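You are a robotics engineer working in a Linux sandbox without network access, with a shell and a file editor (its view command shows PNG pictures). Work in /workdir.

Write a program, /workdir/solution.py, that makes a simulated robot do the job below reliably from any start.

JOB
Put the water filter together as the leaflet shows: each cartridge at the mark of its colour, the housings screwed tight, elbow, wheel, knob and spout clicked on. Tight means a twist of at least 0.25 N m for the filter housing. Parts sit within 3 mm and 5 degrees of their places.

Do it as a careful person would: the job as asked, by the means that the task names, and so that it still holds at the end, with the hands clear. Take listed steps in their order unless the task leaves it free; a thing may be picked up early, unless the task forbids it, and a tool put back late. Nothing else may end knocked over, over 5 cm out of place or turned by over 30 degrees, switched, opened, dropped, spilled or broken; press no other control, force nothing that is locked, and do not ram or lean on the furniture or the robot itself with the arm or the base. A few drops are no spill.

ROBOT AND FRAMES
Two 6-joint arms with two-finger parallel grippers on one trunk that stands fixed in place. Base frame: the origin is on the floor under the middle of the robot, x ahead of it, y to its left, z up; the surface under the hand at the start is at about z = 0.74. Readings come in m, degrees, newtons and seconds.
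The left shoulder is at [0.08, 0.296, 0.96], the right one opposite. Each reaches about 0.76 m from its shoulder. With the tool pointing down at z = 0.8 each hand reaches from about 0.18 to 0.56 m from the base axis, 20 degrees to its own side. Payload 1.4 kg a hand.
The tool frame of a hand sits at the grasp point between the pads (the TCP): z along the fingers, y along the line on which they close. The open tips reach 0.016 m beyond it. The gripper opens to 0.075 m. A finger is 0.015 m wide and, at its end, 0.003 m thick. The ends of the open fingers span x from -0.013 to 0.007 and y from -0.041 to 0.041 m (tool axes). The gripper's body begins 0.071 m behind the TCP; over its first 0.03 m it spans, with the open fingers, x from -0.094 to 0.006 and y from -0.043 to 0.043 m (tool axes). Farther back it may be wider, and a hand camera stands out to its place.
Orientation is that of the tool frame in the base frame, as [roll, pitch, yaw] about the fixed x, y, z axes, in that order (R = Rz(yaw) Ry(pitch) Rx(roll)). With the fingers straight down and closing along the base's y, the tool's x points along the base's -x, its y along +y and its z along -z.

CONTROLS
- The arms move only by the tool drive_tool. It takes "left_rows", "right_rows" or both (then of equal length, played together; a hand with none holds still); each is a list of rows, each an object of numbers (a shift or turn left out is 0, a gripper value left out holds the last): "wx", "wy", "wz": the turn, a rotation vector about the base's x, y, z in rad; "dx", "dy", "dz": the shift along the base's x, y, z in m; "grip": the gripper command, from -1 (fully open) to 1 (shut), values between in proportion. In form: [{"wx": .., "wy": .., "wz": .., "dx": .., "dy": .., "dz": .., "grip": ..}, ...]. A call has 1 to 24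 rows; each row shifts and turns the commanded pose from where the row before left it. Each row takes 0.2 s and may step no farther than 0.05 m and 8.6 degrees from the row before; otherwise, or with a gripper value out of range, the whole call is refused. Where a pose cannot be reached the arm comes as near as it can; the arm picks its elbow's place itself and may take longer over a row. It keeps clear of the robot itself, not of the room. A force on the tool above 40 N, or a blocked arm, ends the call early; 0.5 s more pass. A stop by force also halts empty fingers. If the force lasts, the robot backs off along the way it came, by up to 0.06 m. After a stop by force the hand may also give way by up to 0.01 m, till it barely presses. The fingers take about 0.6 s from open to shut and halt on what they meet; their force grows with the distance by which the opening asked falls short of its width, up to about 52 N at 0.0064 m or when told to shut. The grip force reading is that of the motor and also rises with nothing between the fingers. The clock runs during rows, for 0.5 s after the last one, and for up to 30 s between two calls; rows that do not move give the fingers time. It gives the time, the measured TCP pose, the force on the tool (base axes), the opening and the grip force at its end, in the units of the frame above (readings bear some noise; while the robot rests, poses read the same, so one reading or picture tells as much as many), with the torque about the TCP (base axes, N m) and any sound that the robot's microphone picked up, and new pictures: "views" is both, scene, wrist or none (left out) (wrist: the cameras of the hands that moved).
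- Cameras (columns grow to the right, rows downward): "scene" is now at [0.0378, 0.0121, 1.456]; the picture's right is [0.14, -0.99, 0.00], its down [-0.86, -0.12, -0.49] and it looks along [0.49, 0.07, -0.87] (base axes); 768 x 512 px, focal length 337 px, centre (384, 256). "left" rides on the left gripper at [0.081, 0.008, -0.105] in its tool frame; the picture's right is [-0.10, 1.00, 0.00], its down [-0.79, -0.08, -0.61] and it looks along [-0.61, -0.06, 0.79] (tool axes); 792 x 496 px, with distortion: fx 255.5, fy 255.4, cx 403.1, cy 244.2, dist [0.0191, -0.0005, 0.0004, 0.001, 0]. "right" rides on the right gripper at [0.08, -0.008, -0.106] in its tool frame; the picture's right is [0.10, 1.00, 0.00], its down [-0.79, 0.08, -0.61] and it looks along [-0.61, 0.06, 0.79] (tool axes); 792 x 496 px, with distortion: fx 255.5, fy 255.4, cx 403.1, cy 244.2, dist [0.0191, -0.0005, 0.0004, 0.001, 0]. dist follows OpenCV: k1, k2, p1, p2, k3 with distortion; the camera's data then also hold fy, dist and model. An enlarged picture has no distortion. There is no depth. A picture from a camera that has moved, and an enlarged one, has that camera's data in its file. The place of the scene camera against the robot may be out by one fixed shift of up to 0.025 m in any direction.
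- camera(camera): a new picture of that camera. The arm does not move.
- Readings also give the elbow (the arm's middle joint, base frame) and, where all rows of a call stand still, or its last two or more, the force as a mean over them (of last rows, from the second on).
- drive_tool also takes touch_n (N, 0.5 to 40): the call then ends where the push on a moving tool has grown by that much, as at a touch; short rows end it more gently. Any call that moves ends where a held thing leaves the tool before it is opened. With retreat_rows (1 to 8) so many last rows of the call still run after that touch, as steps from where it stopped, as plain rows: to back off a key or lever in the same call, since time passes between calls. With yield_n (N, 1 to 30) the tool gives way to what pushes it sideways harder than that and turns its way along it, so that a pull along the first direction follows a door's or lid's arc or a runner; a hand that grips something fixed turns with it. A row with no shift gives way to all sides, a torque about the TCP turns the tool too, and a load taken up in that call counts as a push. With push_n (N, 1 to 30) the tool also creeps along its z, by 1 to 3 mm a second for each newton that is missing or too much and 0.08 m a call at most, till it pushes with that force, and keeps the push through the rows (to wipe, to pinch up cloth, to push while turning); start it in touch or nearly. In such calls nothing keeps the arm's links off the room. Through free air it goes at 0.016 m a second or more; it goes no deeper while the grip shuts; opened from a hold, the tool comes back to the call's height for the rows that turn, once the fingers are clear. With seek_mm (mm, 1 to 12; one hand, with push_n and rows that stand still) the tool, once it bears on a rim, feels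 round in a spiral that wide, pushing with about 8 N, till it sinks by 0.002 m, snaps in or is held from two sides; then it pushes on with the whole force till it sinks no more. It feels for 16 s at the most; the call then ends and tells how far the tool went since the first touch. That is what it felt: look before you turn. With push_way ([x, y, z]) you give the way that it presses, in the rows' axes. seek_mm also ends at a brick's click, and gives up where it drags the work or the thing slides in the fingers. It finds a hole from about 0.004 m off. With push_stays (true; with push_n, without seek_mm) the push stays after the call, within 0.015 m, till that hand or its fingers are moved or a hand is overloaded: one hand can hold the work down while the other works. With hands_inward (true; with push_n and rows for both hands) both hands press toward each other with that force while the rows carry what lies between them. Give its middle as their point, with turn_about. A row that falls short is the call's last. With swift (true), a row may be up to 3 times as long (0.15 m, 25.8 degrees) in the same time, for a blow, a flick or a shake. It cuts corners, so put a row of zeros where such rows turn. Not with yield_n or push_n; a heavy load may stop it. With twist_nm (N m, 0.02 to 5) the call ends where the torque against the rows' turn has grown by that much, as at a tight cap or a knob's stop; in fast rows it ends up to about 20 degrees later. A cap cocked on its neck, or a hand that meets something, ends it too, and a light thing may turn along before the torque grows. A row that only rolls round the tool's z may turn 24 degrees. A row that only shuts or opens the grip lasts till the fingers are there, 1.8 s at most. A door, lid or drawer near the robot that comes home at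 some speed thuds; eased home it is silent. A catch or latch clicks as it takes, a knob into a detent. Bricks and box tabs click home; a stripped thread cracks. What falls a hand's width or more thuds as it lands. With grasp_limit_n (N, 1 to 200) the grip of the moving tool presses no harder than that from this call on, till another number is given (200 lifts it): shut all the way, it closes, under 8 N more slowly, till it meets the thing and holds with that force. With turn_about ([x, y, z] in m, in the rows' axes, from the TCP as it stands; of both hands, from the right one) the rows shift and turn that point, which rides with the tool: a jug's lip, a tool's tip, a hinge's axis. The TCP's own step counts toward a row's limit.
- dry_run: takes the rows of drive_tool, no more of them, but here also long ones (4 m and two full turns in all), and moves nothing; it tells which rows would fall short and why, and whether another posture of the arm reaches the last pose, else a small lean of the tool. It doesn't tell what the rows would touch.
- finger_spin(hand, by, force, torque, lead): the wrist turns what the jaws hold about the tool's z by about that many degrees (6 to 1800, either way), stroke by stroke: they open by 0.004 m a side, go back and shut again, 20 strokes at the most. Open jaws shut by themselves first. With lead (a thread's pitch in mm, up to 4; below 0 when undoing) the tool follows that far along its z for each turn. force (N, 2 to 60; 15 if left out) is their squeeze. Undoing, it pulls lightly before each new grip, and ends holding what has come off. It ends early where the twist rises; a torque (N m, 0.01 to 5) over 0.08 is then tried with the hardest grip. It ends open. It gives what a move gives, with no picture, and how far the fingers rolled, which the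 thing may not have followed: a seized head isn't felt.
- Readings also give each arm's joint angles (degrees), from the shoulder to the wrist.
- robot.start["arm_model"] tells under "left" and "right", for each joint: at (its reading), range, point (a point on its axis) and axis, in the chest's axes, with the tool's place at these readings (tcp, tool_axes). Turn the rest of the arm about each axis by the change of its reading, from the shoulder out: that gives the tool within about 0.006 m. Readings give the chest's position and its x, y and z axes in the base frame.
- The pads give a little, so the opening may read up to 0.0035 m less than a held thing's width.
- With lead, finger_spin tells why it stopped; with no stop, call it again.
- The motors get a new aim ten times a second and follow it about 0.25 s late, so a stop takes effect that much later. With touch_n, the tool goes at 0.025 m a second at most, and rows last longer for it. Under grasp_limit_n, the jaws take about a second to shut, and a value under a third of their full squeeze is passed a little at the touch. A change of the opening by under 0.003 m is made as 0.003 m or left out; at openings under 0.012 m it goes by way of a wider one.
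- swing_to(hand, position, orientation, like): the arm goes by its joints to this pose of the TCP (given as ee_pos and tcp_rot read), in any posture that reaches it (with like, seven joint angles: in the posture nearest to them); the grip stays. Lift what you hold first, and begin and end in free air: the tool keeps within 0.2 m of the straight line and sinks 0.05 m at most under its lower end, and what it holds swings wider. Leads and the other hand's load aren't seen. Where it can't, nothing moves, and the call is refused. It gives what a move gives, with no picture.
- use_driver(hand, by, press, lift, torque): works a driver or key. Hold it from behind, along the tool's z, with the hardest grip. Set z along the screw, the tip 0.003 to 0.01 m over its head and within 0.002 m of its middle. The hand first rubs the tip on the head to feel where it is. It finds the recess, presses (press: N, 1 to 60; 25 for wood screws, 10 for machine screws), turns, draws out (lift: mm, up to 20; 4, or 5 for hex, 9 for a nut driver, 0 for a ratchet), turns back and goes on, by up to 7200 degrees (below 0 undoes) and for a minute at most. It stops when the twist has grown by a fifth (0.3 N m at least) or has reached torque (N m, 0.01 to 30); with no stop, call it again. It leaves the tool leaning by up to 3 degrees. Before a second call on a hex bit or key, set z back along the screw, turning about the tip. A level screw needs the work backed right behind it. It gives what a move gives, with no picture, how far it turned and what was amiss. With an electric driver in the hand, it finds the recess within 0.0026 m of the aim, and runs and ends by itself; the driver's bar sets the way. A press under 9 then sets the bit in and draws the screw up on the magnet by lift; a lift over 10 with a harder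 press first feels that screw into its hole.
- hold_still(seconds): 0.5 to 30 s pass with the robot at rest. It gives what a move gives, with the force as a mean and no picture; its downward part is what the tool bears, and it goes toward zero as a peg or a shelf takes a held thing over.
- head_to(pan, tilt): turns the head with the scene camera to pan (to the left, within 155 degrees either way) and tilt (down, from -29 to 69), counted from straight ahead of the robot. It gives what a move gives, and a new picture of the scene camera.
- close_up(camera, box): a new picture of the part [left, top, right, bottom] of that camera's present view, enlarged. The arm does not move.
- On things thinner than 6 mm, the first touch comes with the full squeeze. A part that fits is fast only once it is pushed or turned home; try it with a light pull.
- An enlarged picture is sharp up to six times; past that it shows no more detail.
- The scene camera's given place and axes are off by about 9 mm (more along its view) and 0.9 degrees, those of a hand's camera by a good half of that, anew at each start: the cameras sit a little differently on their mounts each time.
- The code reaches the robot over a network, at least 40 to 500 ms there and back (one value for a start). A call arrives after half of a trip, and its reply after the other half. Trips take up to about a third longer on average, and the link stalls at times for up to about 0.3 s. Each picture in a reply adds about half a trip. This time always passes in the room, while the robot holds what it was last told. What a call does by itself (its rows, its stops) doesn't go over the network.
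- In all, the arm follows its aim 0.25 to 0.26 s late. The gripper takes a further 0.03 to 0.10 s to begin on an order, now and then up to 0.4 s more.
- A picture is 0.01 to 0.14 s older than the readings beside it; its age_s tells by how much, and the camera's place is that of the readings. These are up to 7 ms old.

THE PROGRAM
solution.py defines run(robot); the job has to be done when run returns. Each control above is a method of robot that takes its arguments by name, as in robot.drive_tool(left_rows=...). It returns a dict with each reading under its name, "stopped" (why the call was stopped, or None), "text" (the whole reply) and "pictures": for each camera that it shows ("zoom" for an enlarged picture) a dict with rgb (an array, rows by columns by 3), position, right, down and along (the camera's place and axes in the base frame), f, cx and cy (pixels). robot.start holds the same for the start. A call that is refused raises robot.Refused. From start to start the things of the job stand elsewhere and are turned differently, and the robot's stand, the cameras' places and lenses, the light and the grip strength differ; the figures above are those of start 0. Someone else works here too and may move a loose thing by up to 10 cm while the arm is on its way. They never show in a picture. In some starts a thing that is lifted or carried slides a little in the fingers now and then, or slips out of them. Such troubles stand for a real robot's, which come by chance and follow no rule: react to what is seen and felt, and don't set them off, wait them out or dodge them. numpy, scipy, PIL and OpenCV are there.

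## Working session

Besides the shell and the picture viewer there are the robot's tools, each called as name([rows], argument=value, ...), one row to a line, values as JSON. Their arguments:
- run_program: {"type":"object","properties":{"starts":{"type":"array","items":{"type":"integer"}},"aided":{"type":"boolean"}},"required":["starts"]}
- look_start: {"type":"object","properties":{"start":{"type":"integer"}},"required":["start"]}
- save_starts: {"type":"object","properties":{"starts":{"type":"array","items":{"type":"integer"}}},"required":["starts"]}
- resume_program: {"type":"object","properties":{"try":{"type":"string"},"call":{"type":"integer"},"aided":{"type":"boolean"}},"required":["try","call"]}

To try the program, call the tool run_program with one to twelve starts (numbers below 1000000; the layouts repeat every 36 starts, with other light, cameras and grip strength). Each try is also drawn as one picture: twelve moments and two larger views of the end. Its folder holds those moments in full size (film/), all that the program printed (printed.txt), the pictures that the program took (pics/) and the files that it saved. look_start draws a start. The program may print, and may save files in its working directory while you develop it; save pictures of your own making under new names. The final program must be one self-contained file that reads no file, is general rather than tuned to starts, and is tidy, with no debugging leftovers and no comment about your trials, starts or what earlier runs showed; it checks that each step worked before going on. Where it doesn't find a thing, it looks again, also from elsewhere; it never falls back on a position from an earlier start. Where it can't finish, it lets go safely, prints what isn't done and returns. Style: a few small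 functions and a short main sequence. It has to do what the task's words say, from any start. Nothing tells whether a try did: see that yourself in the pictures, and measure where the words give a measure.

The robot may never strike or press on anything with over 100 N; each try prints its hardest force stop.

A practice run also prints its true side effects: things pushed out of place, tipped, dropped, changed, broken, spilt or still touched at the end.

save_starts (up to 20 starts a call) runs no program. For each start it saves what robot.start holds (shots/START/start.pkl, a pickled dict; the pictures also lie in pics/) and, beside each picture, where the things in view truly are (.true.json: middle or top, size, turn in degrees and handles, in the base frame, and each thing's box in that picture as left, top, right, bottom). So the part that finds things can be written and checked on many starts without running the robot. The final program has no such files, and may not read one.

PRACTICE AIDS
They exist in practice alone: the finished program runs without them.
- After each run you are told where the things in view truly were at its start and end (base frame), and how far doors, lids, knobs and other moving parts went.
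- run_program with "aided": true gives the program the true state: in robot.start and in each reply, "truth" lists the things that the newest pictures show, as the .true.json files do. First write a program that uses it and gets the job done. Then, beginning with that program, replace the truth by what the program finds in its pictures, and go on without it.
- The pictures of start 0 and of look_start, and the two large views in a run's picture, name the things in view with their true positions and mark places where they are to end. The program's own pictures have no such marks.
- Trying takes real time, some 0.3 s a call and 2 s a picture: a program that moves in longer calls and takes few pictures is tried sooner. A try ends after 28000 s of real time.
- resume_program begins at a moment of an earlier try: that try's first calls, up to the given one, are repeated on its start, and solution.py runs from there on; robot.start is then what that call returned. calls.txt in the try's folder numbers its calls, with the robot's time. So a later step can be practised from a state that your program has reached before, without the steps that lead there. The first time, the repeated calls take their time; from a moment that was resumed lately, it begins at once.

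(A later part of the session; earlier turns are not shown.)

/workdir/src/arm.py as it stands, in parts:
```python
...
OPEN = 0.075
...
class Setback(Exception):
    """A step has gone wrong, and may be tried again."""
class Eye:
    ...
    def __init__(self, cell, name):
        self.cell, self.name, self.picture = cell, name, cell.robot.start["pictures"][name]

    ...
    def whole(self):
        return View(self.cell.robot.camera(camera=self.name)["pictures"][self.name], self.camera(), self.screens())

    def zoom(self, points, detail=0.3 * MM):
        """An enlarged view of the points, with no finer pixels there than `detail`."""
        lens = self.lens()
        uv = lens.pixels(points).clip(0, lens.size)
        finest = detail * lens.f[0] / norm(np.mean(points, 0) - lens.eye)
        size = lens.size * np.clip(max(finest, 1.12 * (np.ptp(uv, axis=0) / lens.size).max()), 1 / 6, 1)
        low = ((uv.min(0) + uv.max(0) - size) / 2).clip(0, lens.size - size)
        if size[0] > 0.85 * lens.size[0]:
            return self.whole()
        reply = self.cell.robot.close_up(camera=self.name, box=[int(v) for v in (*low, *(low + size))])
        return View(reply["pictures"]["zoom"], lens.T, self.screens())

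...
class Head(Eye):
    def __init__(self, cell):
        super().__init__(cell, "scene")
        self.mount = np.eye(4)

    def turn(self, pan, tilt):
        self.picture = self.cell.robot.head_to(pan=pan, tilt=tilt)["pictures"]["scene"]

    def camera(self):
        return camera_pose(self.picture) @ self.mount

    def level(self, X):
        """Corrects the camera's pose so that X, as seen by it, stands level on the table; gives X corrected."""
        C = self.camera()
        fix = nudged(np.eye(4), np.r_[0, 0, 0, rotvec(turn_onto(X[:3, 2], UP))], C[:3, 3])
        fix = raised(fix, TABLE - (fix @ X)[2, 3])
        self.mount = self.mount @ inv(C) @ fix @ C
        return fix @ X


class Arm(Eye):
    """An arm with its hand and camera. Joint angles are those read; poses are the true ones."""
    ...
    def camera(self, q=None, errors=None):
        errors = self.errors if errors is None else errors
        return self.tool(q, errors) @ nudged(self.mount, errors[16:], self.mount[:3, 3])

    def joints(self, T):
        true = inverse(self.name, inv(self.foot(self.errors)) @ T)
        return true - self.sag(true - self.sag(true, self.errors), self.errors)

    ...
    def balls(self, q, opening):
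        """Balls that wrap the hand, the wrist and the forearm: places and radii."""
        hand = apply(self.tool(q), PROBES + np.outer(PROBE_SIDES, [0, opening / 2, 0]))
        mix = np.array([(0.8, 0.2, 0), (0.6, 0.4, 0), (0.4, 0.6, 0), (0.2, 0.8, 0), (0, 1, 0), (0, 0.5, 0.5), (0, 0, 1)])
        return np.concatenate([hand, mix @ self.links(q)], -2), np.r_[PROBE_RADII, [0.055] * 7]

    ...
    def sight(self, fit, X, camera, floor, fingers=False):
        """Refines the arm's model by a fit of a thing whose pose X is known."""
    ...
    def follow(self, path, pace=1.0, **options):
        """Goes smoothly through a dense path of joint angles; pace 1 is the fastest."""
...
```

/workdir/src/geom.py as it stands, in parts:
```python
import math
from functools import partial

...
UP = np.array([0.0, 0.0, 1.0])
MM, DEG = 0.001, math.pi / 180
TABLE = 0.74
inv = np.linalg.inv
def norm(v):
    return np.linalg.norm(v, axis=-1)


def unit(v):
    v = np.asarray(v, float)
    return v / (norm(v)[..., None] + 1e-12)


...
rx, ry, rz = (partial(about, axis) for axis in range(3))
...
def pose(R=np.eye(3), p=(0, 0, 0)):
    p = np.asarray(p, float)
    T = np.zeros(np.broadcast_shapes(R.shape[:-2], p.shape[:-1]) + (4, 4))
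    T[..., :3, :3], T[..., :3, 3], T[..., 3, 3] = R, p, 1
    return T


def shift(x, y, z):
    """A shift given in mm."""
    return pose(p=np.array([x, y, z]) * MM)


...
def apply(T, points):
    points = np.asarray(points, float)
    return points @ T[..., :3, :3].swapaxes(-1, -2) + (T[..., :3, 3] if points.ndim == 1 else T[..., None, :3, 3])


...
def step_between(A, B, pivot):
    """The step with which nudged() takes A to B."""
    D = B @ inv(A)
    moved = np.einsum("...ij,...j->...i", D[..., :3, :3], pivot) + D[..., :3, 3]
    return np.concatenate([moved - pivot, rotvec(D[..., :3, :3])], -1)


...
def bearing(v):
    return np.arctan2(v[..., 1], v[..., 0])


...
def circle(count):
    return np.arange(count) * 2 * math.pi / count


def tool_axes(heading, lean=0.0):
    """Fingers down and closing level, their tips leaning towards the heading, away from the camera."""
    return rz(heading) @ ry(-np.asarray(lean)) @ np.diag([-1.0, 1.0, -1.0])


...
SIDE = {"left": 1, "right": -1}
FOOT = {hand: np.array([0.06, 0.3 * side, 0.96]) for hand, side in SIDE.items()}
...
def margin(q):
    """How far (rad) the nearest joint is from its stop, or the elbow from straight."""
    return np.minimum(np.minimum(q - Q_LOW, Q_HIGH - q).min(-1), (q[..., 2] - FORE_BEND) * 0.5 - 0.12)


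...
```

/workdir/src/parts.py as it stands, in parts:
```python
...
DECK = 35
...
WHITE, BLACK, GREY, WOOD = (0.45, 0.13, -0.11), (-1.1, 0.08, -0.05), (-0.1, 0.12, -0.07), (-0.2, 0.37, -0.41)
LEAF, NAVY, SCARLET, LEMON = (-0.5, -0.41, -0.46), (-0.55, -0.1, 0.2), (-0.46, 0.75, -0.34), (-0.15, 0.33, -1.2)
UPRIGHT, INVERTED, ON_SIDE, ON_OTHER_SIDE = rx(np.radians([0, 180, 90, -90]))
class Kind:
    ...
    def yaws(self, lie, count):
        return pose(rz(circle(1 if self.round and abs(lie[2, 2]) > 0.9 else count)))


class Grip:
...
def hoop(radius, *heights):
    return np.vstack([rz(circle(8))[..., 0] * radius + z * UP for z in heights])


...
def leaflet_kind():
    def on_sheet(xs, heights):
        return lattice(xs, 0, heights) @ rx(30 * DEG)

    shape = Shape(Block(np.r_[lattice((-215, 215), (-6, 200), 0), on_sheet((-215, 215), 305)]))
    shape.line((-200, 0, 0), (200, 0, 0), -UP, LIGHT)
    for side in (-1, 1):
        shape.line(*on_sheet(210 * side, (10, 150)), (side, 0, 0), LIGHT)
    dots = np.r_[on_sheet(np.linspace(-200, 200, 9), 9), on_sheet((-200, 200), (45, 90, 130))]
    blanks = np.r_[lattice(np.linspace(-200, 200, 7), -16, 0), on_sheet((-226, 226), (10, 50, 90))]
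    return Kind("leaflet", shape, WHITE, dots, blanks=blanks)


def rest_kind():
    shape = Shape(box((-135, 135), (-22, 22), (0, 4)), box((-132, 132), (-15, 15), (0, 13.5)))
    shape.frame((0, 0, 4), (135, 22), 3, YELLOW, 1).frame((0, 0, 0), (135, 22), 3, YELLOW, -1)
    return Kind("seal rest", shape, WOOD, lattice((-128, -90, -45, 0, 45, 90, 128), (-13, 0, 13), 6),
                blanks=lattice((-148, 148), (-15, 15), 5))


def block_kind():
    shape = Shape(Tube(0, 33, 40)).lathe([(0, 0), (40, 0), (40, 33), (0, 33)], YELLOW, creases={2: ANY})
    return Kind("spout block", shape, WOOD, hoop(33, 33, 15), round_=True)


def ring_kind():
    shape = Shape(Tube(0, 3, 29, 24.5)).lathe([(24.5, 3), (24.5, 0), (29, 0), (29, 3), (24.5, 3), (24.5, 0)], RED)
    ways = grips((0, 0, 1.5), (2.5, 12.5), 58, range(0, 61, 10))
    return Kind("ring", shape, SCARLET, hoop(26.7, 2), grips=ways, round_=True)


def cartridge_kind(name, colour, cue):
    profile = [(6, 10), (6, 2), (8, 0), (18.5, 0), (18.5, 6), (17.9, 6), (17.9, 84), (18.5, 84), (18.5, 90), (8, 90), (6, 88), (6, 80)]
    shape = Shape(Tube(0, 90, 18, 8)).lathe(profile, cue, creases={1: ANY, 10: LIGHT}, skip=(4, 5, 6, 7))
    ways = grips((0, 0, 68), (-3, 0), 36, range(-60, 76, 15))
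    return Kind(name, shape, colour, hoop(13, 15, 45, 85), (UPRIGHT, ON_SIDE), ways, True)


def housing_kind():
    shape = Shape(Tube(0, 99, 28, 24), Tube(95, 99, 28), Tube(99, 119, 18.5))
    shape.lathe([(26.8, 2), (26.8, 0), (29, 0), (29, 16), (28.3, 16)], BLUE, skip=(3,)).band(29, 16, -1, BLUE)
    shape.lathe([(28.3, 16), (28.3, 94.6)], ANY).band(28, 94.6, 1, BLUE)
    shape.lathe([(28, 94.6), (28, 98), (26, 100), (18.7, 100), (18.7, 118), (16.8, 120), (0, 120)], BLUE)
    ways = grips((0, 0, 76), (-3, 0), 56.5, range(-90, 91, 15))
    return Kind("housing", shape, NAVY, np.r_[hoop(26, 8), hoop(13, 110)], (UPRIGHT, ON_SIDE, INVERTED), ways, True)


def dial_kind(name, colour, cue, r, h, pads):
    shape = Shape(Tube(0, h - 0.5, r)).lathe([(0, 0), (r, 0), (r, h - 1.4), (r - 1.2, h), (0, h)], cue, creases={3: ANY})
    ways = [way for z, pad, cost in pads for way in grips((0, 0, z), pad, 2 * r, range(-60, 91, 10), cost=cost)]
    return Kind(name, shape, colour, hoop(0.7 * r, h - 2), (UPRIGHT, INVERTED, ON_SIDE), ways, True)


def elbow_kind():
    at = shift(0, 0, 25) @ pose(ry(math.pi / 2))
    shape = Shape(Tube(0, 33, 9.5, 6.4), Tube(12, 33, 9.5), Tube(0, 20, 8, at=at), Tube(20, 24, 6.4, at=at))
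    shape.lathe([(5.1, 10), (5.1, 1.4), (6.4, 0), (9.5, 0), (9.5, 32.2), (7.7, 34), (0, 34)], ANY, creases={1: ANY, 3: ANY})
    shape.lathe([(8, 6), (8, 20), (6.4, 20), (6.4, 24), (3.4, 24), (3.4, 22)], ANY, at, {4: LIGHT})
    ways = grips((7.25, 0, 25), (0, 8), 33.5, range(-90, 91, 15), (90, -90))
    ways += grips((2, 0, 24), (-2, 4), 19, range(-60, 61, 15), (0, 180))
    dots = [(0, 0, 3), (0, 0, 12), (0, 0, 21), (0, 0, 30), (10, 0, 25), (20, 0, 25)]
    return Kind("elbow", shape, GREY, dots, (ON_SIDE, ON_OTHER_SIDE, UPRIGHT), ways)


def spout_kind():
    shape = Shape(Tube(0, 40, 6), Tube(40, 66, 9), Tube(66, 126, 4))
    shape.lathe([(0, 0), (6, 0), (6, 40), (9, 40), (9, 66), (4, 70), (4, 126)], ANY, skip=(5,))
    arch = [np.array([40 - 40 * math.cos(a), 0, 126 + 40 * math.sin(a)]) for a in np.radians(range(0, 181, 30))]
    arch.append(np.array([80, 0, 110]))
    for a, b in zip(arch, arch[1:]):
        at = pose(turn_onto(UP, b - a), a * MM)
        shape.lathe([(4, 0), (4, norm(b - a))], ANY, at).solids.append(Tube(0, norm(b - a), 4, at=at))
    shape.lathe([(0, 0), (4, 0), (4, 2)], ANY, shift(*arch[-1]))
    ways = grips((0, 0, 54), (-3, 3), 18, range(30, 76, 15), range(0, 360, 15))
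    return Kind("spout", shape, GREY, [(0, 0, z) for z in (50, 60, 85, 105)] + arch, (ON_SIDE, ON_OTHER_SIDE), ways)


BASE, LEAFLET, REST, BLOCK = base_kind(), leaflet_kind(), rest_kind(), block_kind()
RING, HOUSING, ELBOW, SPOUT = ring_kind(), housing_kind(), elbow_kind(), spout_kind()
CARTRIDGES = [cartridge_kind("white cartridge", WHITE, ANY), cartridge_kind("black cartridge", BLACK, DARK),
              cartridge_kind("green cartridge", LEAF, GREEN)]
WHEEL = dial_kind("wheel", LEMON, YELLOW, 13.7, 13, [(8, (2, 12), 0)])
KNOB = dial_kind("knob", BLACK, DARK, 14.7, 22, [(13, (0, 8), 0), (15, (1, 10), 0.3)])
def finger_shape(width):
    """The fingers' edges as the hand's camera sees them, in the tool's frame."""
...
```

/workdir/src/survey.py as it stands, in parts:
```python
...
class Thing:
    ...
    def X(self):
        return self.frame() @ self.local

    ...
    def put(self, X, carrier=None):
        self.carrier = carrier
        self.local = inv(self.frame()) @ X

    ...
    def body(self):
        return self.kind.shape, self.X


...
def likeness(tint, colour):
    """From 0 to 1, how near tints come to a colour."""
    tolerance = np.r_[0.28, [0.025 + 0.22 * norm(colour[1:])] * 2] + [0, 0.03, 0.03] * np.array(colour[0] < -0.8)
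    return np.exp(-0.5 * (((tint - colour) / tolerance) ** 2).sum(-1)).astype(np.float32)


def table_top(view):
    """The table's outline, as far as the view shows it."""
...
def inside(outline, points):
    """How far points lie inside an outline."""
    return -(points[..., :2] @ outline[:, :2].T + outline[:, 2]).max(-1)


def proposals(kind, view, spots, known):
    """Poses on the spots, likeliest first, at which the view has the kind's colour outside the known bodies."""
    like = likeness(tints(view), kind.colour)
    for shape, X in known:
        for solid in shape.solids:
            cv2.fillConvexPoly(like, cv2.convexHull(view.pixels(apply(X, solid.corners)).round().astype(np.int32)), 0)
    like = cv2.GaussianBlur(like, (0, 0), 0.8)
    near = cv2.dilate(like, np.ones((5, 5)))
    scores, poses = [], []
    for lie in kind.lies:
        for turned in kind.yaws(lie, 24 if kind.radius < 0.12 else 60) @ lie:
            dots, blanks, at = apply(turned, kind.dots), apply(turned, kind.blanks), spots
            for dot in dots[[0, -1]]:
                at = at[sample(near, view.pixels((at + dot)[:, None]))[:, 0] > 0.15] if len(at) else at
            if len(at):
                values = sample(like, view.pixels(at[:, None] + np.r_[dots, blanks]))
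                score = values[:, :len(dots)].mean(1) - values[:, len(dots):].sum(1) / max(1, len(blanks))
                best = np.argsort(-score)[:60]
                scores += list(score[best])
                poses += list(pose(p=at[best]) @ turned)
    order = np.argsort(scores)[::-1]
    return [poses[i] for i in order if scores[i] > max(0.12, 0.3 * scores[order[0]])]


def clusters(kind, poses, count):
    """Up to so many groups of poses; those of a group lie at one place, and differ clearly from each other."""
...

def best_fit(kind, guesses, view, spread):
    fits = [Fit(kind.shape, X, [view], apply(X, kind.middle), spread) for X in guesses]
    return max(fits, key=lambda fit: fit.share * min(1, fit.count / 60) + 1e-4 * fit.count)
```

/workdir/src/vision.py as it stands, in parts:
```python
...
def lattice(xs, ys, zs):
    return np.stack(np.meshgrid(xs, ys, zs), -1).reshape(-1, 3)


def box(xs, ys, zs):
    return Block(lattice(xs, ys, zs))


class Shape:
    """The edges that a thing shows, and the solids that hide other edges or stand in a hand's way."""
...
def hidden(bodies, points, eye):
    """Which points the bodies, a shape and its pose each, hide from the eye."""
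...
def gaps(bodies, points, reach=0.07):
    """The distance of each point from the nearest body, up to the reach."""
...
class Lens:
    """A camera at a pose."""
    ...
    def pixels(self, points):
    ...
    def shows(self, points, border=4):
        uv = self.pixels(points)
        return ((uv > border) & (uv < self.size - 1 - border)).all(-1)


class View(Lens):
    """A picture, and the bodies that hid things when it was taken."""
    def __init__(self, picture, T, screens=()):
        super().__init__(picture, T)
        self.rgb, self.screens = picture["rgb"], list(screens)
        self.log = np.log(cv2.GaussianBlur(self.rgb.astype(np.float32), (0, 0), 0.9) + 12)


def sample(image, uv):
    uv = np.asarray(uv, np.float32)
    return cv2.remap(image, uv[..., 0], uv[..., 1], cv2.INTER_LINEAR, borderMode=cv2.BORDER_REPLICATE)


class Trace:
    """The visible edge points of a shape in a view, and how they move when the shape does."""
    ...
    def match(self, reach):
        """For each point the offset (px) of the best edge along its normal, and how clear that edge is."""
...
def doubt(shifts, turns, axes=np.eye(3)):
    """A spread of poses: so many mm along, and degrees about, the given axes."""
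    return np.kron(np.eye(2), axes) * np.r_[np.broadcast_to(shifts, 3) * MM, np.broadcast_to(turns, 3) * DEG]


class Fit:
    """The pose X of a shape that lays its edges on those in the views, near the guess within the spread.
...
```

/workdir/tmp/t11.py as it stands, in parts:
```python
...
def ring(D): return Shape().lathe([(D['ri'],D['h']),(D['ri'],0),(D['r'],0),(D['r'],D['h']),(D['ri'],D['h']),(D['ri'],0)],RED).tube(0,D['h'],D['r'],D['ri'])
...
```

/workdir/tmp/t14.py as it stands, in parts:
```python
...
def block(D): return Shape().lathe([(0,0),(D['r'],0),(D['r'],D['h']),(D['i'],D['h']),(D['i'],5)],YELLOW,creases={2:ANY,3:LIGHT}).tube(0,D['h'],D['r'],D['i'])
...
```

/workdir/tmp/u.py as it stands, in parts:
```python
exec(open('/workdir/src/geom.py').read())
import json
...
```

View /workdir/tmp/m.png

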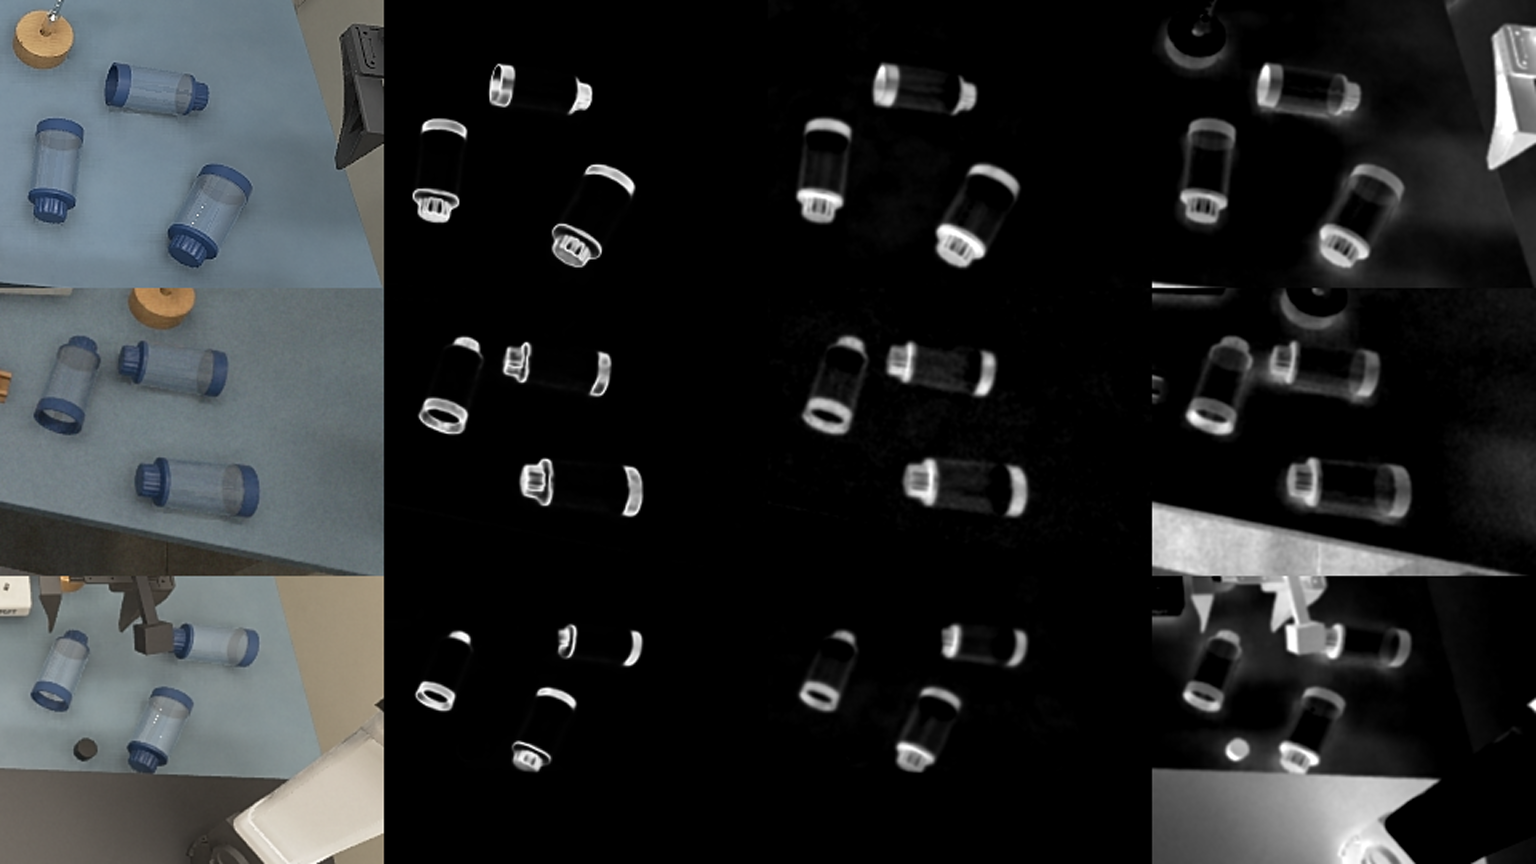

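```bash
cd /workdir && python - <<'EOF'
s=open('src/parts.py').read()
s=s.replace("(-0.55, -0.1, 0.2)","(-0.65, -0.14, 0.23)")
s=s.replace("WOOD, lattice((-128, -90, -45, 0, 45, 90, 128), (-13, 0, 13), 6)","WOOD, lattice((-128, -90, -45, 0, 45, 90, 128), (-11, 0, 11), 14)")
s=s.replace("WOOD, hoop(33, 33, 15)","WOOD, np.r_[hoop(33, 33), hoop(40, 15)]")
s=s.replace("SCARLET, hoop(26.7, 2)","SCARLET, hoop(26.7, 3)")
s=s.replace("colour, hoop(13, 15, 45, 85), (UPRIGHT, ON_SIDE)","colour, np.r_[hoop(18, 10, 45, 80), hoop(13, 0, 90)], (UPRIGHT, ON_SIDE)")
s=s.replace("np.r_[hoop(26, 8), hoop(13, 110)]","np.r_[hoop(28, 8, 97), hoop(18.5, 110), hoop(10, 120)]")
s=s.replace("colour, hoop(0.7 * r, h - 2), (UPRIGHT","colour, np.r_[hoop(0.7 * r, 0, h), hoop(r, h / 2)], (UPRIGHT")
s=s.replace("dots = [(0, 0, 3), (0, 0, 12), (0, 0, 21), (0, 0, 30), (10, 0, 25), (20, 0, 25)]","dots = np.r_[hoop(9.5, 4, 17, 30), apply(at, hoop(8, 12, 19) * MM) / MM]")
s=s.replace("GREY, [(0, 0, z) for z in (50, 60, 85, 105)] + arch,","GREY, np.r_[hoop(9, 50, 60), hoop(4, 85, 110), arch + lattice(0, 4.5, 0), arch - lattice(0, 4.5, 0)],")
s=s.replace("on_sheet(np.linspace(-200, 200, 9), 9), on_sheet((-200, 200), (45, 90, 130))]","on_sheet(np.linspace(-200, 200, 9), 9), on_sheet((-200, 200), (45, 90, 130))]")
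s=s.replace("lattice((-215, 215), (-6, 200), 0), on_sheet((-215, 215), 305)]))","lattice((-212, 212), (1, 200), 0), on_sheet((-212, 212), 300) + (0, 1, 0)]))")
open('src/parts.py','w').write(s)
s=open('src/survey.py').read()
s=s.replace("tolerance = np.r_[0.28,","tolerance = np.r_[0.33,")
a=s.index("    near = cv2.dilate(like");b=s.index("    order = np.argsort(scores)")
s=s[:a]+'''    near = cv2.dilate(like, np.ones((5, 5)))
    scores, poses = [], []
    for lie in kind.lies:
        for turned in kind.yaws(lie, 24 if kind.radius < 0.12 else 60) @ lie:
            dots, blanks = apply(turned, kind.dots), apply(turned, kind.blanks)
            dots = dots[~hidden([(kind.shape, turned)], dots, view.eye - spots.mean(0))]
            at = spots[sample(near, view.pixels((spots + dots[len(dots) // 2])[:, None]))[:, 0] > 0.15][:30000]
            if len(at):
                values = sample(like, view.pixels(at[:, None] + np.r_[dots, blanks]))
                score = values[:, :len(dots)].mean(1) - values[:, len(dots):].sum(1) / max(1, len(blanks))
                best = np.argsort(-score)[:60]
                scores += list(score[best])
                poses += list(pose(p=at[best]) @ turned)
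'''+s[b:]
s+='''

class Cell:
    """The robot, and what it knows of the things on the table."""

    def __init__(self, robot):
        self.robot, self.arms, self.outline = robot, [], None
        self.arms, self.head = [Arm(self, hand) for hand in SIDE], Head(self)
        self.base, self.leaflet, self.rest, self.block, self.wheel, self.knob, self.elbow, self.spout = map(
            Thing, (BASE, LEAFLET, REST, BLOCK, WHEEL, KNOB, ELBOW, SPOUT))
        self.rings, self.cartridges, self.housings = [list(map(Thing, kinds)) for kinds in ([RING] * 3, CARTRIDGES, [HOUSING] * 3)]
        self.things = [self.base, self.leaflet, self.rest, self.block, *self.rings, *self.housings, *self.cartridges,
                       self.wheel, self.knob, self.spout, self.elbow]

    def other(self, arm):
        return self.arms[arm is self.arms[0]]

    def bodies(self, *without):
        return [thing.body for thing in self.things if thing.local is not None and thing not in without
                and (thing.carrier is not self.base or self.base.local is not None)]

    def fit(self, thing, guess, views, spread, rough=True):
        """Fits a thing in views in which other things may hide it."""
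        others = self.bodies(thing) if thing is not self.leaflet else []
        return Fit(thing.kind.shape, guess, [view.behind(others) for view in views], apply(guess, thing.kind.middle), spread, rough)

    def spots(self, thing):
        """The places where a thing may be: on the table, or on top of something."""
        step = 0.008 if thing.kind.radius > 0.12 else 0.006
        spots = lattice(np.arange(0.1, 0.95, step), np.arange(-0.8, 0.8, step), TABLE)
        spots = spots[inside(self.outline, spots) > 0]
        for under, half, height in ((self.rest, (0.14, 0.03), 14), (self.base, (0.2, 0.06), DECK)):
            if under.local is not None and thing.kind.grips:
                spots[(np.abs(apply(inv(under.X), spots)[:, :2]) < half).all(1), 2] += height * MM
        return spots

    def find(self, thing, eye, view):
        """Looks for a thing in a view and checks each likely place in an enlarged one."""
        kind, best = thing.kind, None
        known = [] if kind is RING else [body for body in self.bodies(thing) if body[0] is not BASE.shape or kind.colour[2] > -0.2]
        known += [ring.body for ring in self.rings if ring.local is not None and kind is RING]
        groups = clusters(kind, proposals(kind, view, self.spots(thing), known + view.screens), 5)
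        spread = doubt((6, 6, 1.5), (1, 1, 6)) if kind.radius < 0.12 else doubt((12, 12, 1.5), (0.5, 0.5, 3))
        if kind is BASE:
            groups = [g[:3] + [X @ pose(rz(math.pi)) for X in g[:3]] for g in groups]
            spread = spread if self.head.level_known else doubt(12, (1, 1, 3))
        if kind is SPOUT and self.block.local is not None:
            groups.insert(0, in_block(self.block, 24))
        for group in groups:
            close = eye.zoom(np.vstack([apply(X, kind.middle + kind.radius * np.r_[np.eye(3), -np.eye(3)] * [1, 1, 0.3]
                                              if kind.radius < 0.03 else kind.corners) for X in group]) + UP * 0, 0.45 * MM, 0.02)
            fit = max((self.fit(thing, X, [close], spread) for X in group), key=merit)
            best = fit if best is None or merit(fit) > merit(best) else best
            if merit(best) > 0.7:
                break
        if best is not None and merit(best) > 0.5:
            thing.put(best.X)
            thing.views = []
        return best


def in_block(block, count):
    """The spout's poses in its block, where it leans towards its outlet."""
    return list(pose(p=block.X[:3, 3]) @ pose(rz(circle(count))) @ shift(-1.3, 0, 4) @ pose(ry(4 * DEG)))


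def merit(fit):
    return fit.share * min(1, fit.count / 60) + 1e-4 * fit.count
'''
a=s.index("def best_fit");b=s.index("class Cell")
s=s[:a]+s[b:]
s=s.replace('''            close = eye.zoom(np.vstack([apply(X, kind.middle + kind.radius * np.r_[np.eye(3), -np.eye(3)] * [1, 1, 0.3]
                                              if kind.radius < 0.03 else kind.corners) for X in group]) + UP * 0, 0.45 * MM, 0.02)
''','''            close = eye.zoom(np.vstack([apply(X, kind.corners) for X in group]), 0.02)
''')
open('src/survey.py','w').write(s)
s=open('src/arm.py').read()
s=s.replace('''    def zoom(self, points, detail=0.3 * MM):
        """An enlarged view of the points, with no finer pixels there than `detail`."""
        lens = self.lens()
        uv = lens.pixels(points).clip(0, lens.size)
''','''    def zoom(self, points, border, detail=0.3 * MM):
        """An enlarged view of the points and a border round them, with no finer pixels there than `detail`."""
        lens = self.lens()
        uv = lens.pixels(np.vstack([points + border * way for way in (*lens.T[:3, :2].T, *-lens.T[:3, :2].T)])).clip(0, lens.size)
''').replace("1.12 * (np.ptp","(np.ptp")
s=s.replace("        self.mount = np.eye(4)\n","        self.mount, self.level_known = np.eye(4), False\n")
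s=s.replace("        self.mount = self.mount @ inv(C) @ fix @ C\n","        self.mount, self.level_known = self.mount @ inv(C) @ fix @ C, True\n")
open('src/arm.py','w').write(s)
s=open('src/vision.py').read()
s=s.replace('''(0, 0), 0.9) + 12)
''','''(0, 0), 0.9) + 12)

    def behind(self, bodies):
        view = copy.copy(self)
        view.screens = self.screens + bodies
        return view
''')
open('src/vision.py','w').write(s)
s=open('src/geom.py').read()
s=s.replace("import math\n","import copy\nimport math\n",1)
open('src/geom.py','w').write(s)
EOF
cat > src/plan.py <<'EOF'


# ---------------------------------------------------------------- planning

TRUNK = Shape(box((-300, 110), (-190, 190), (0, 1700))), np.eye(4)


def clearance(arm, q, opening, bodies, load=None):
    """For each posture, how far the arm and the points that it carries stay from the bodies and the table."""
    points, radii = arm.balls(q, opening)
    if load is not None:
        points, radii = np.concatenate([points, apply(arm.tool(q), load)], -2), np.r_[radii, np.zeros(len(load))]
    return (np.minimum(gaps(bodies, points), points[..., 2] - TABLE) - radii).min(-1)


def obstacles(arm, *without):
    return arm.cell.bodies(arm.held, *without) + arm.cell.other(arm).bodies() + [TRUNK]


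def through(*stops):
    """A dense path through the given joint angles."""
    legs = [np.linspace(a, b, 2 + int(np.abs(b - a).max() / 0.035))[1:] for a, b in zip(stops, stops[1:])]
    return np.vstack([stops[0], *legs])


def route(arm, goal, bodies):
    """A path of joint angles to the goal that keeps the arm and its load clear of the bodies."""
    load = None if arm.held is None else apply(arm.held.local, arm.held.kind.corners)
    room = partial(clearance, arm, opening=arm.width, bodies=bodies, load=load)
    ends = np.array([arm.q, goal])
    near = room(ends) - 1.5 * MM

    def lifted(q, height):
        T = arm.tool(q)
        inward = unit((FOOT[arm.name] - T[:3, 3]) * [1, 1, 0])
        return arm.joints(pose(p=height * (UP + 0.5 * inward)) @ T)

    rng = np.random.default_rng(0)
    detours = [[]] + [[lifted(arm.q, a), lifted(goal, b)] for h in (0.03, 0.06, 0.1, 0.16) for a, b in ((h, 0), (0, h), (h, h))]
    for _ in range(120):
        a, b = [lifted(q, h) for q, h in zip(ends, rng.uniform(0, 0.15, 2))]
        detours.append([a, (a + b) / 2 + rng.normal(size=6) * 0.3 - [0, 0.3, 0, 0, 0, 0], b])
    for wanted in (0.025, 0.01):
        for vias in detours:
            path = through(arm.q, *vias, goal)
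            if margin(path).min() >= min(0, margin(ends).min()) - 0.01:
                tool = arm.tool(path)[:, :3, 3]
                needed = np.min([gap + 0.2 * norm(tool - end) for gap, end in zip(near, tool[[0, -1]])], 0).clip(max=wanted)
                if (room(path) >= needed).all():
                    return path
    raise Setback(f"no free way for the {arm.name} arm")


def travel(arm, T, *extra):
    goal = arm.joints(T)
    if np.abs(goal - arm.q).max() > 1.5 * DEG:
        arm.follow(route(arm, goal, obstacles(arm) + list(extra)), 0.8)


def park(arm, *extra):
    """Moves an arm to its side, out of the head camera's view."""
    side = SIDE[arm.name]
    travel(arm, pose(tool_axes(1.4 * side), (0.12, 0.58 * side, 1.0)), *extra)


def lookouts(arm, points, count, rng):
    """Postures, as unlike as can be, from which the hand's camera sees the points from well clear of everything."""
    n, middle = 3000, points.mean(0)
    heading = bearing(middle - FOOT[arm.name]) + rng.uniform(-0.7, 0.7, n)
    R = tool_axes(heading, rng.uniform(0.1, 1.0, n)) @ rz(rng.uniform(-0.5, 0.5, n))
    q = arm.joints(pose(R, middle * [1, 1, 0] + rng.uniform((-0.25, -0.25, 0.88), (0.05, 0.25, 1.02), (n, 3))))
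    q = q[margin(q) > 0.2]
    C = arm.camera(q)
    seen = np.array([Lens(arm.picture, T).shows(points, 50).mean() for T in C])
    q = q[(seen > 0.75) & (norm(C[:, :3, 3] - middle) < 0.36)][:250]
    q = q[clearance(arm, q, OPEN, obstacles(arm)) > 0.045]
    chosen = list(q[np.argsort(norm(q - q.mean(0)))[:1]]) if len(q) else []
    while 0 < len(chosen) < count:
        chosen.append(q[norm(q[:, None] - chosen).min(1).argmax()])
    return chosen
EOF
cat > src/job.py <<'EOF'


# ---------------------------------------------------------------- getting ready


def survey(cell):
    """Finds whatever is not known where it is: with the head first, then from other directions."""
    for pan, tilt in ((0, 53), (22, 50), (-22, 50)):
        missing = [thing for thing in cell.things if thing.local is None]
        if not missing:
            return
        cell.head.turn(pan, tilt)
        view = cell.head.whole()
        if cell.outline is None:
            cell.outline = table_top(view)
        for thing in missing:
            fit = cell.find(thing, cell.head, view)
            if thing is cell.base and thing.local is not None and not cell.head.level_known:
                thing.put(cell.head.level(thing.X))
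                view = cell.head.whole()
                cell.outline = table_top(view)


def calibrate(arm):
    """Learns where the fingers are in the hand's camera, and where that camera truly is as the arm moves."""
    cell, T = arm.cell, arm.tool()
    view = arm.zoom(apply(T, lattice((-0.03, 0.005), (-0.055, 0.055), (-0.03, 0.016))), 0.015)
    view = View(view.picture, inv(T) @ view.T)
    fit = Fit(finger_shape(arm.width / MM), np.eye(4), [view], np.zeros(3), doubt(5, 0.4))
    if fit.share > 0.6:
        arm.sight(fit, np.eye(4), view.T, doubt(0.2, 1), True)
    marks = apply(cell.base.X, lattice((-0.17, -0.1, -0.015, 0.07, 0.16), (-0.04, 0.03), DECK * MM))
    stops = lookouts(arm, marks, 8, np.random.default_rng(0))
    for i in range(len(stops)):
        travel(arm, arm.tool(stops.pop(0 if i == 0 else norm(stops - arm.q).argmin())))
        view = arm.zoom(marks, 0.04)
        known = len(arm.sightings)
        spread = doubt(*[(14, 3), (10, 2.5), (7, 1.5), (5, 1)][min(max(known - 1, 0), 3)])
        fit = Fit(BASE.shape, cell.base.X, [view.behind(cell.bodies(cell.base))], view.eye + 0.12 * view.T[:3, 2], spread)
        if fit.share > 0.6:
            arm.sight(fit, cell.base.X, view.T, doubt(0.4, 0.1))
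EOF
sed -i 's/        self.rgb, self.screens = picture\["rgb"\], list(screens)/        self.picture, self.rgb, self.screens = picture, picture["rgb"], list(screens)/' src/vision.py
cat > exp/devhooks.py <<'EOF'


# ---- dev hooks
import time, pickle, traceback
np.set_printoptions(precision=2, suppress=True, linewidth=220)
LOG, FITS, DEV = [], [], dict(n=0, draw=True, t=0.0, truth={})
_log = open('log.txt', 'w')
def say(*a):
    print('[%d %.0fs]' % (len(LOG), DEV['t']), *a, file=_log, flush=True)
class Recorder:
    def __init__(s, r):
        s._r, s.start, s.Refused = r, r.start, r.Refused; s._truth(r.start)
    def _truth(s, r):
        t = r.get('truth')
        if t:
            DEV['truth'] = t
    def __getattr__(s, name):
        def call(**k):
            r = getattr(s._r, name)(**k)
            LOG.append((name, k, {a: b for a, b in r.items() if a != 'pictures'}))
            DEV['t'] = r.get('time_s') or DEV['t']; s._truth(r)
            extra = [k for k in r if not k.startswith(('left', 'right', 'chest', 'head')) and k not in ('stopped', 'text', 'time_s', 'pictures', 'truth')]
            if r.get('stopped') or extra: say('  !!', name, r.get('stopped'), {k: r[k] for k in extra})
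            return r
        return call
def overlay(view, shape, X, name):
    im = view.rgb[:, :, ::-1].copy()
    t = Trace(view, shape, X, X[:3, 3], gap=5); o, c = t.match(2)
    for uv, oo, cc in zip(t.uv, o, c):
        cv2.circle(im, tuple((uv * 8).round().astype(int)), 8, (0, 255, 0) if abs(oo) < 1.3 and cc > .3 else (0, 0, 255), -1, cv2.LINE_AA, 3)
    cv2.putText(im, name, (5, 20), 0, .7, (0, 255, 255), 2)
    cv2.imwrite('f%04d_%s.jpg' % (len(LOG), name.split()[0]), im)
_Fit = Fit.__init__
def _fit(self, shape, guess, views, pivot, spread, rough=True):
    _Fit(self, shape, guess, views, pivot, spread, rough)
    self.shape, self.views, self.guess = shape, views, guess
Fit.__init__ = _fit
def report(fit, name):
    if fit is None: return say(name, 'no fit')
    s = step_between(fit.guess, fit.X, fit.pivot)
    say('  fit', name, 'share %.2f n %d' % (fit.share, fit.count), 'at', fit.X[:3, 3] / MM, 'step', s[:3] / MM, s[3:] / DEG, 'sd', np.sqrt(np.diag(fit.covariance))[:3] / MM)
    if DEV['draw']: overlay(fit.views[0], fit.shape, fit.X, '%s %.2f' % (name.replace(' ', '_'), fit.share))
_find = Cell.find
def _find2(self, thing, eye, view):
    t = time.process_time(); fit = _find(self, thing, eye, view); report(fit, 'find ' + thing.kind.name); return fit
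Cell.find = _find2
_sight = Arm.sight
def _sight2(self, fit, *a, **k):
    _sight(self, fit, *a, **k); report(fit, 'sight ' + self.name)
Arm.sight = _sight2
_run = run
def run(robot):
    try: _run(Recorder(robot))
    except Exception:
        say(traceback.format_exc()); print(traceback.format_exc()[-600:])
    pickle.dump(LOG, open('log.pkl', 'wb')); say('cpu', time.process_time())
EOF
cat > exp/e7.py <<'EOF'
def run(robot):
    cell=Cell(robot)
    for arm in cell.arms: park(arm,(Shape(box((150,900),(-800,800),(0,920))),np.eye(4)))
    survey(cell)
    for arm in cell.arms:
        calibrate(arm);say(arm.errors[:10]/DEG,arm.errors[10:13]/MM,arm.errors[13:16]/DEG,arm.errors[16:19]/MM,arm.errors[19:]/DEG)
        park(arm)
    pickle.dump(([(t.kind.name,t.local) for t in cell.things],[(a.errors,a.sightings,a.mount) for a in cell.arms]),open('cell.pkl','wb'))
EOF
cat > mk.sh <<'EOF'
#!/bin/bash
# mk.sh [exp file]: dev build
cd /workdir; cat src/{geom,vision,parts,arm,survey,plan,job}.py $1 exp/devhooks.py > solution.py; python -m py_compile solution.py; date
EOF
chmod +x mk.sh; ./mk.sh exp/e7.py
```

```text
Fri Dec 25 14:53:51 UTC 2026
```

run_program(starts=[8])

```text
start 8: the program ran to its end; ended at 14 s after 6 calls; force stops 0; side effects: none; picture: runs/012_start8/film.png
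truly, at the start (base frame, m): filter base middle [0.454, 0.112, 0.769], turned -91.0 degrees; sealing ring middle [0.288, 0.146, 0.756], turned -87.0 degrees; sediment cartridge middle [0.528, 0.389, 0.785], turned 20.0 degrees; sealing ring middle [0.293, 0.056, 0.756], turned -87.0 degrees; carbon cartridge middle [0.51, 0.452, 0.785], turned -101.0 degrees; sealing ring middle [0.299, -0.034, 0.756], turned -87.0 degrees; mineral cartridge middle [0.337, 0.492, 0.785], turned -54.0 degrees; filter housing middle [0.33, -0.175, 0.768], turned -80.0 degrees; filter housing middle [0.343, -0.363, 0.768], turned -125.0 degrees; filter housing middle [0.503, -0.213, 0.768], turned 103.0 degrees; inlet elbow middle [0.4, 0.496, 0.749], turned -6.0 degrees; month wheel middle [0.304, 0.308, 0.746], turned -1.0 degrees; flow knob middle [0.26, -0.175, 0.751], turned 91.0 degrees; swan neck spout middle [0.626, -0.181, 0.829], turned -33.0 degrees; seal rest middle [0.293, 0.056, 0.747], turned -87.0 degrees; spout block middle [0.649, -0.146, 0.757], turned -123.0 degrees
truly, at the end (base frame, m): filter base middle [0.454, 0.112, 0.769], turned -91.0 degrees; sealing ring middle [0.288, 0.146, 0.756], turned -87.0 degrees; sediment cartridge middle [0.528, 0.389, 0.785], turned 20.0 degrees; sealing ring middle [0.293, 0.056, 0.756], turned -87.0 degrees; carbon cartridge middle [0.51, 0.452, 0.785], turned -101.0 degrees; sealing ring middle [0.299, -0.034, 0.756], turned -87.0 degrees; mineral cartridge middle [0.337, 0.492, 0.785], turned -54.0 degrees; filter housing middle [0.33, -0.175, 0.768], turned -80.0 degrees; filter housing middle [0.343, -0.363, 0.768], turned -125.0 degrees; filter housing middle [0.503, -0.213, 0.768], turned 103.0 degrees; inlet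 elbow middle [0.4, 0.496, 0.749], turned -6.0 degrees; month wheel middle [0.304, 0.308, 0.746], turned -1.0 degrees; flow knob middle [0.26, -0.175, 0.751], turned 91.0 degrees; swan neck spout middle [0.626, -0.181, 0.829], turned -33.0 degrees
 thing.kind.name); return fit
                                   ~~~~~^^^^^^^^^^^^^^^^^^^^^^^^
  File "solution.py", line 998, in find
    groups = clusters(kind, proposals(kind, view, self.spots(thing), known + view.screens), 5)
                            ~~~~~~~~~^^^^^^^^^^^^^^^^^^^^^^^^^^^^^^^^^^^^^^^^^^^^^^^^^^^^^
  File "solution.py", line 934, in proposals
    at = spots[sample(near, view.pixels((spots + dots[len(dots) // 2])[:, None]))[:, 0] > 0.15][:30000]
                                                 ~~~~^^^^^^^^^^^^^^^^
IndexError: index 0 is out of bounds for axis 0 with size 0
```

```bash
cd /workdir; d=$(ls -d runs/* | tail -1); ls $d | head -50 | tr '\n' ' '; cat $d/log.txt
```

```text
calls.txt f0005_find_base.jpg film film.png log.pkl log.txt pics printed.txt solution.py [4 12s]   !! camera None {'taken': ''}
[5 12s]   !! close_up None {'4.49 times; it has an f, cx and cy of its own': ''}
[5 12s]   fit find base share 0.94 n 387 at [452.58 101.79 752.35] step [ 0.36 -1.93 14.35] [-0.53 -0.43 -0.93] sd [0.35 0.12 0.53]
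[6 12s]   !! camera None {'taken': ''}
[6 12s] Traceback (most recent call last):
  File "solution.py", line 1205, in run
    try: _run(Recorder(robot))
         ~~~~^^^^^^^^^^^^^^^^^
  File "solution.py", line 1148, in run
    survey(cell)
    ~~~~~~^^^^^^
  File "solution.py", line 1120, in survey
    fit = cell.find(thing, cell.head, view)
  File "solution.py", line 1197, in _find2
    t = time.process_time(); fit = _find(self, thing, eye, view); report(fit, 'find ' + thing.kind.name); return fit
                                   ~~~~~^^^^^^^^^^^^^^^^^^^^^^^^
  File "solution.py", line 998, in find
    groups = clusters(kind, proposals(kind, view, self.spots(thing), known + view.screens), 5)
                            ~~~~~~~~~^^^^^^^^^^^^^^^^^^^^^^^^^^^^^^^^^^^^^^^^^^^^^^^^^^^^^
  File "solution.py", line 934, in proposals
    at = spots[sample(near, view.pixels((spots + dots[len(dots) // 2])[:, None]))[:, 0] > 0.15][:30000]
                                                 ~~~~^^^^^^^^^^^^^^^^
IndexError: index 0 is out of bounds for axis 0 with size 0

[6 12s] cpu 1.724772484
```

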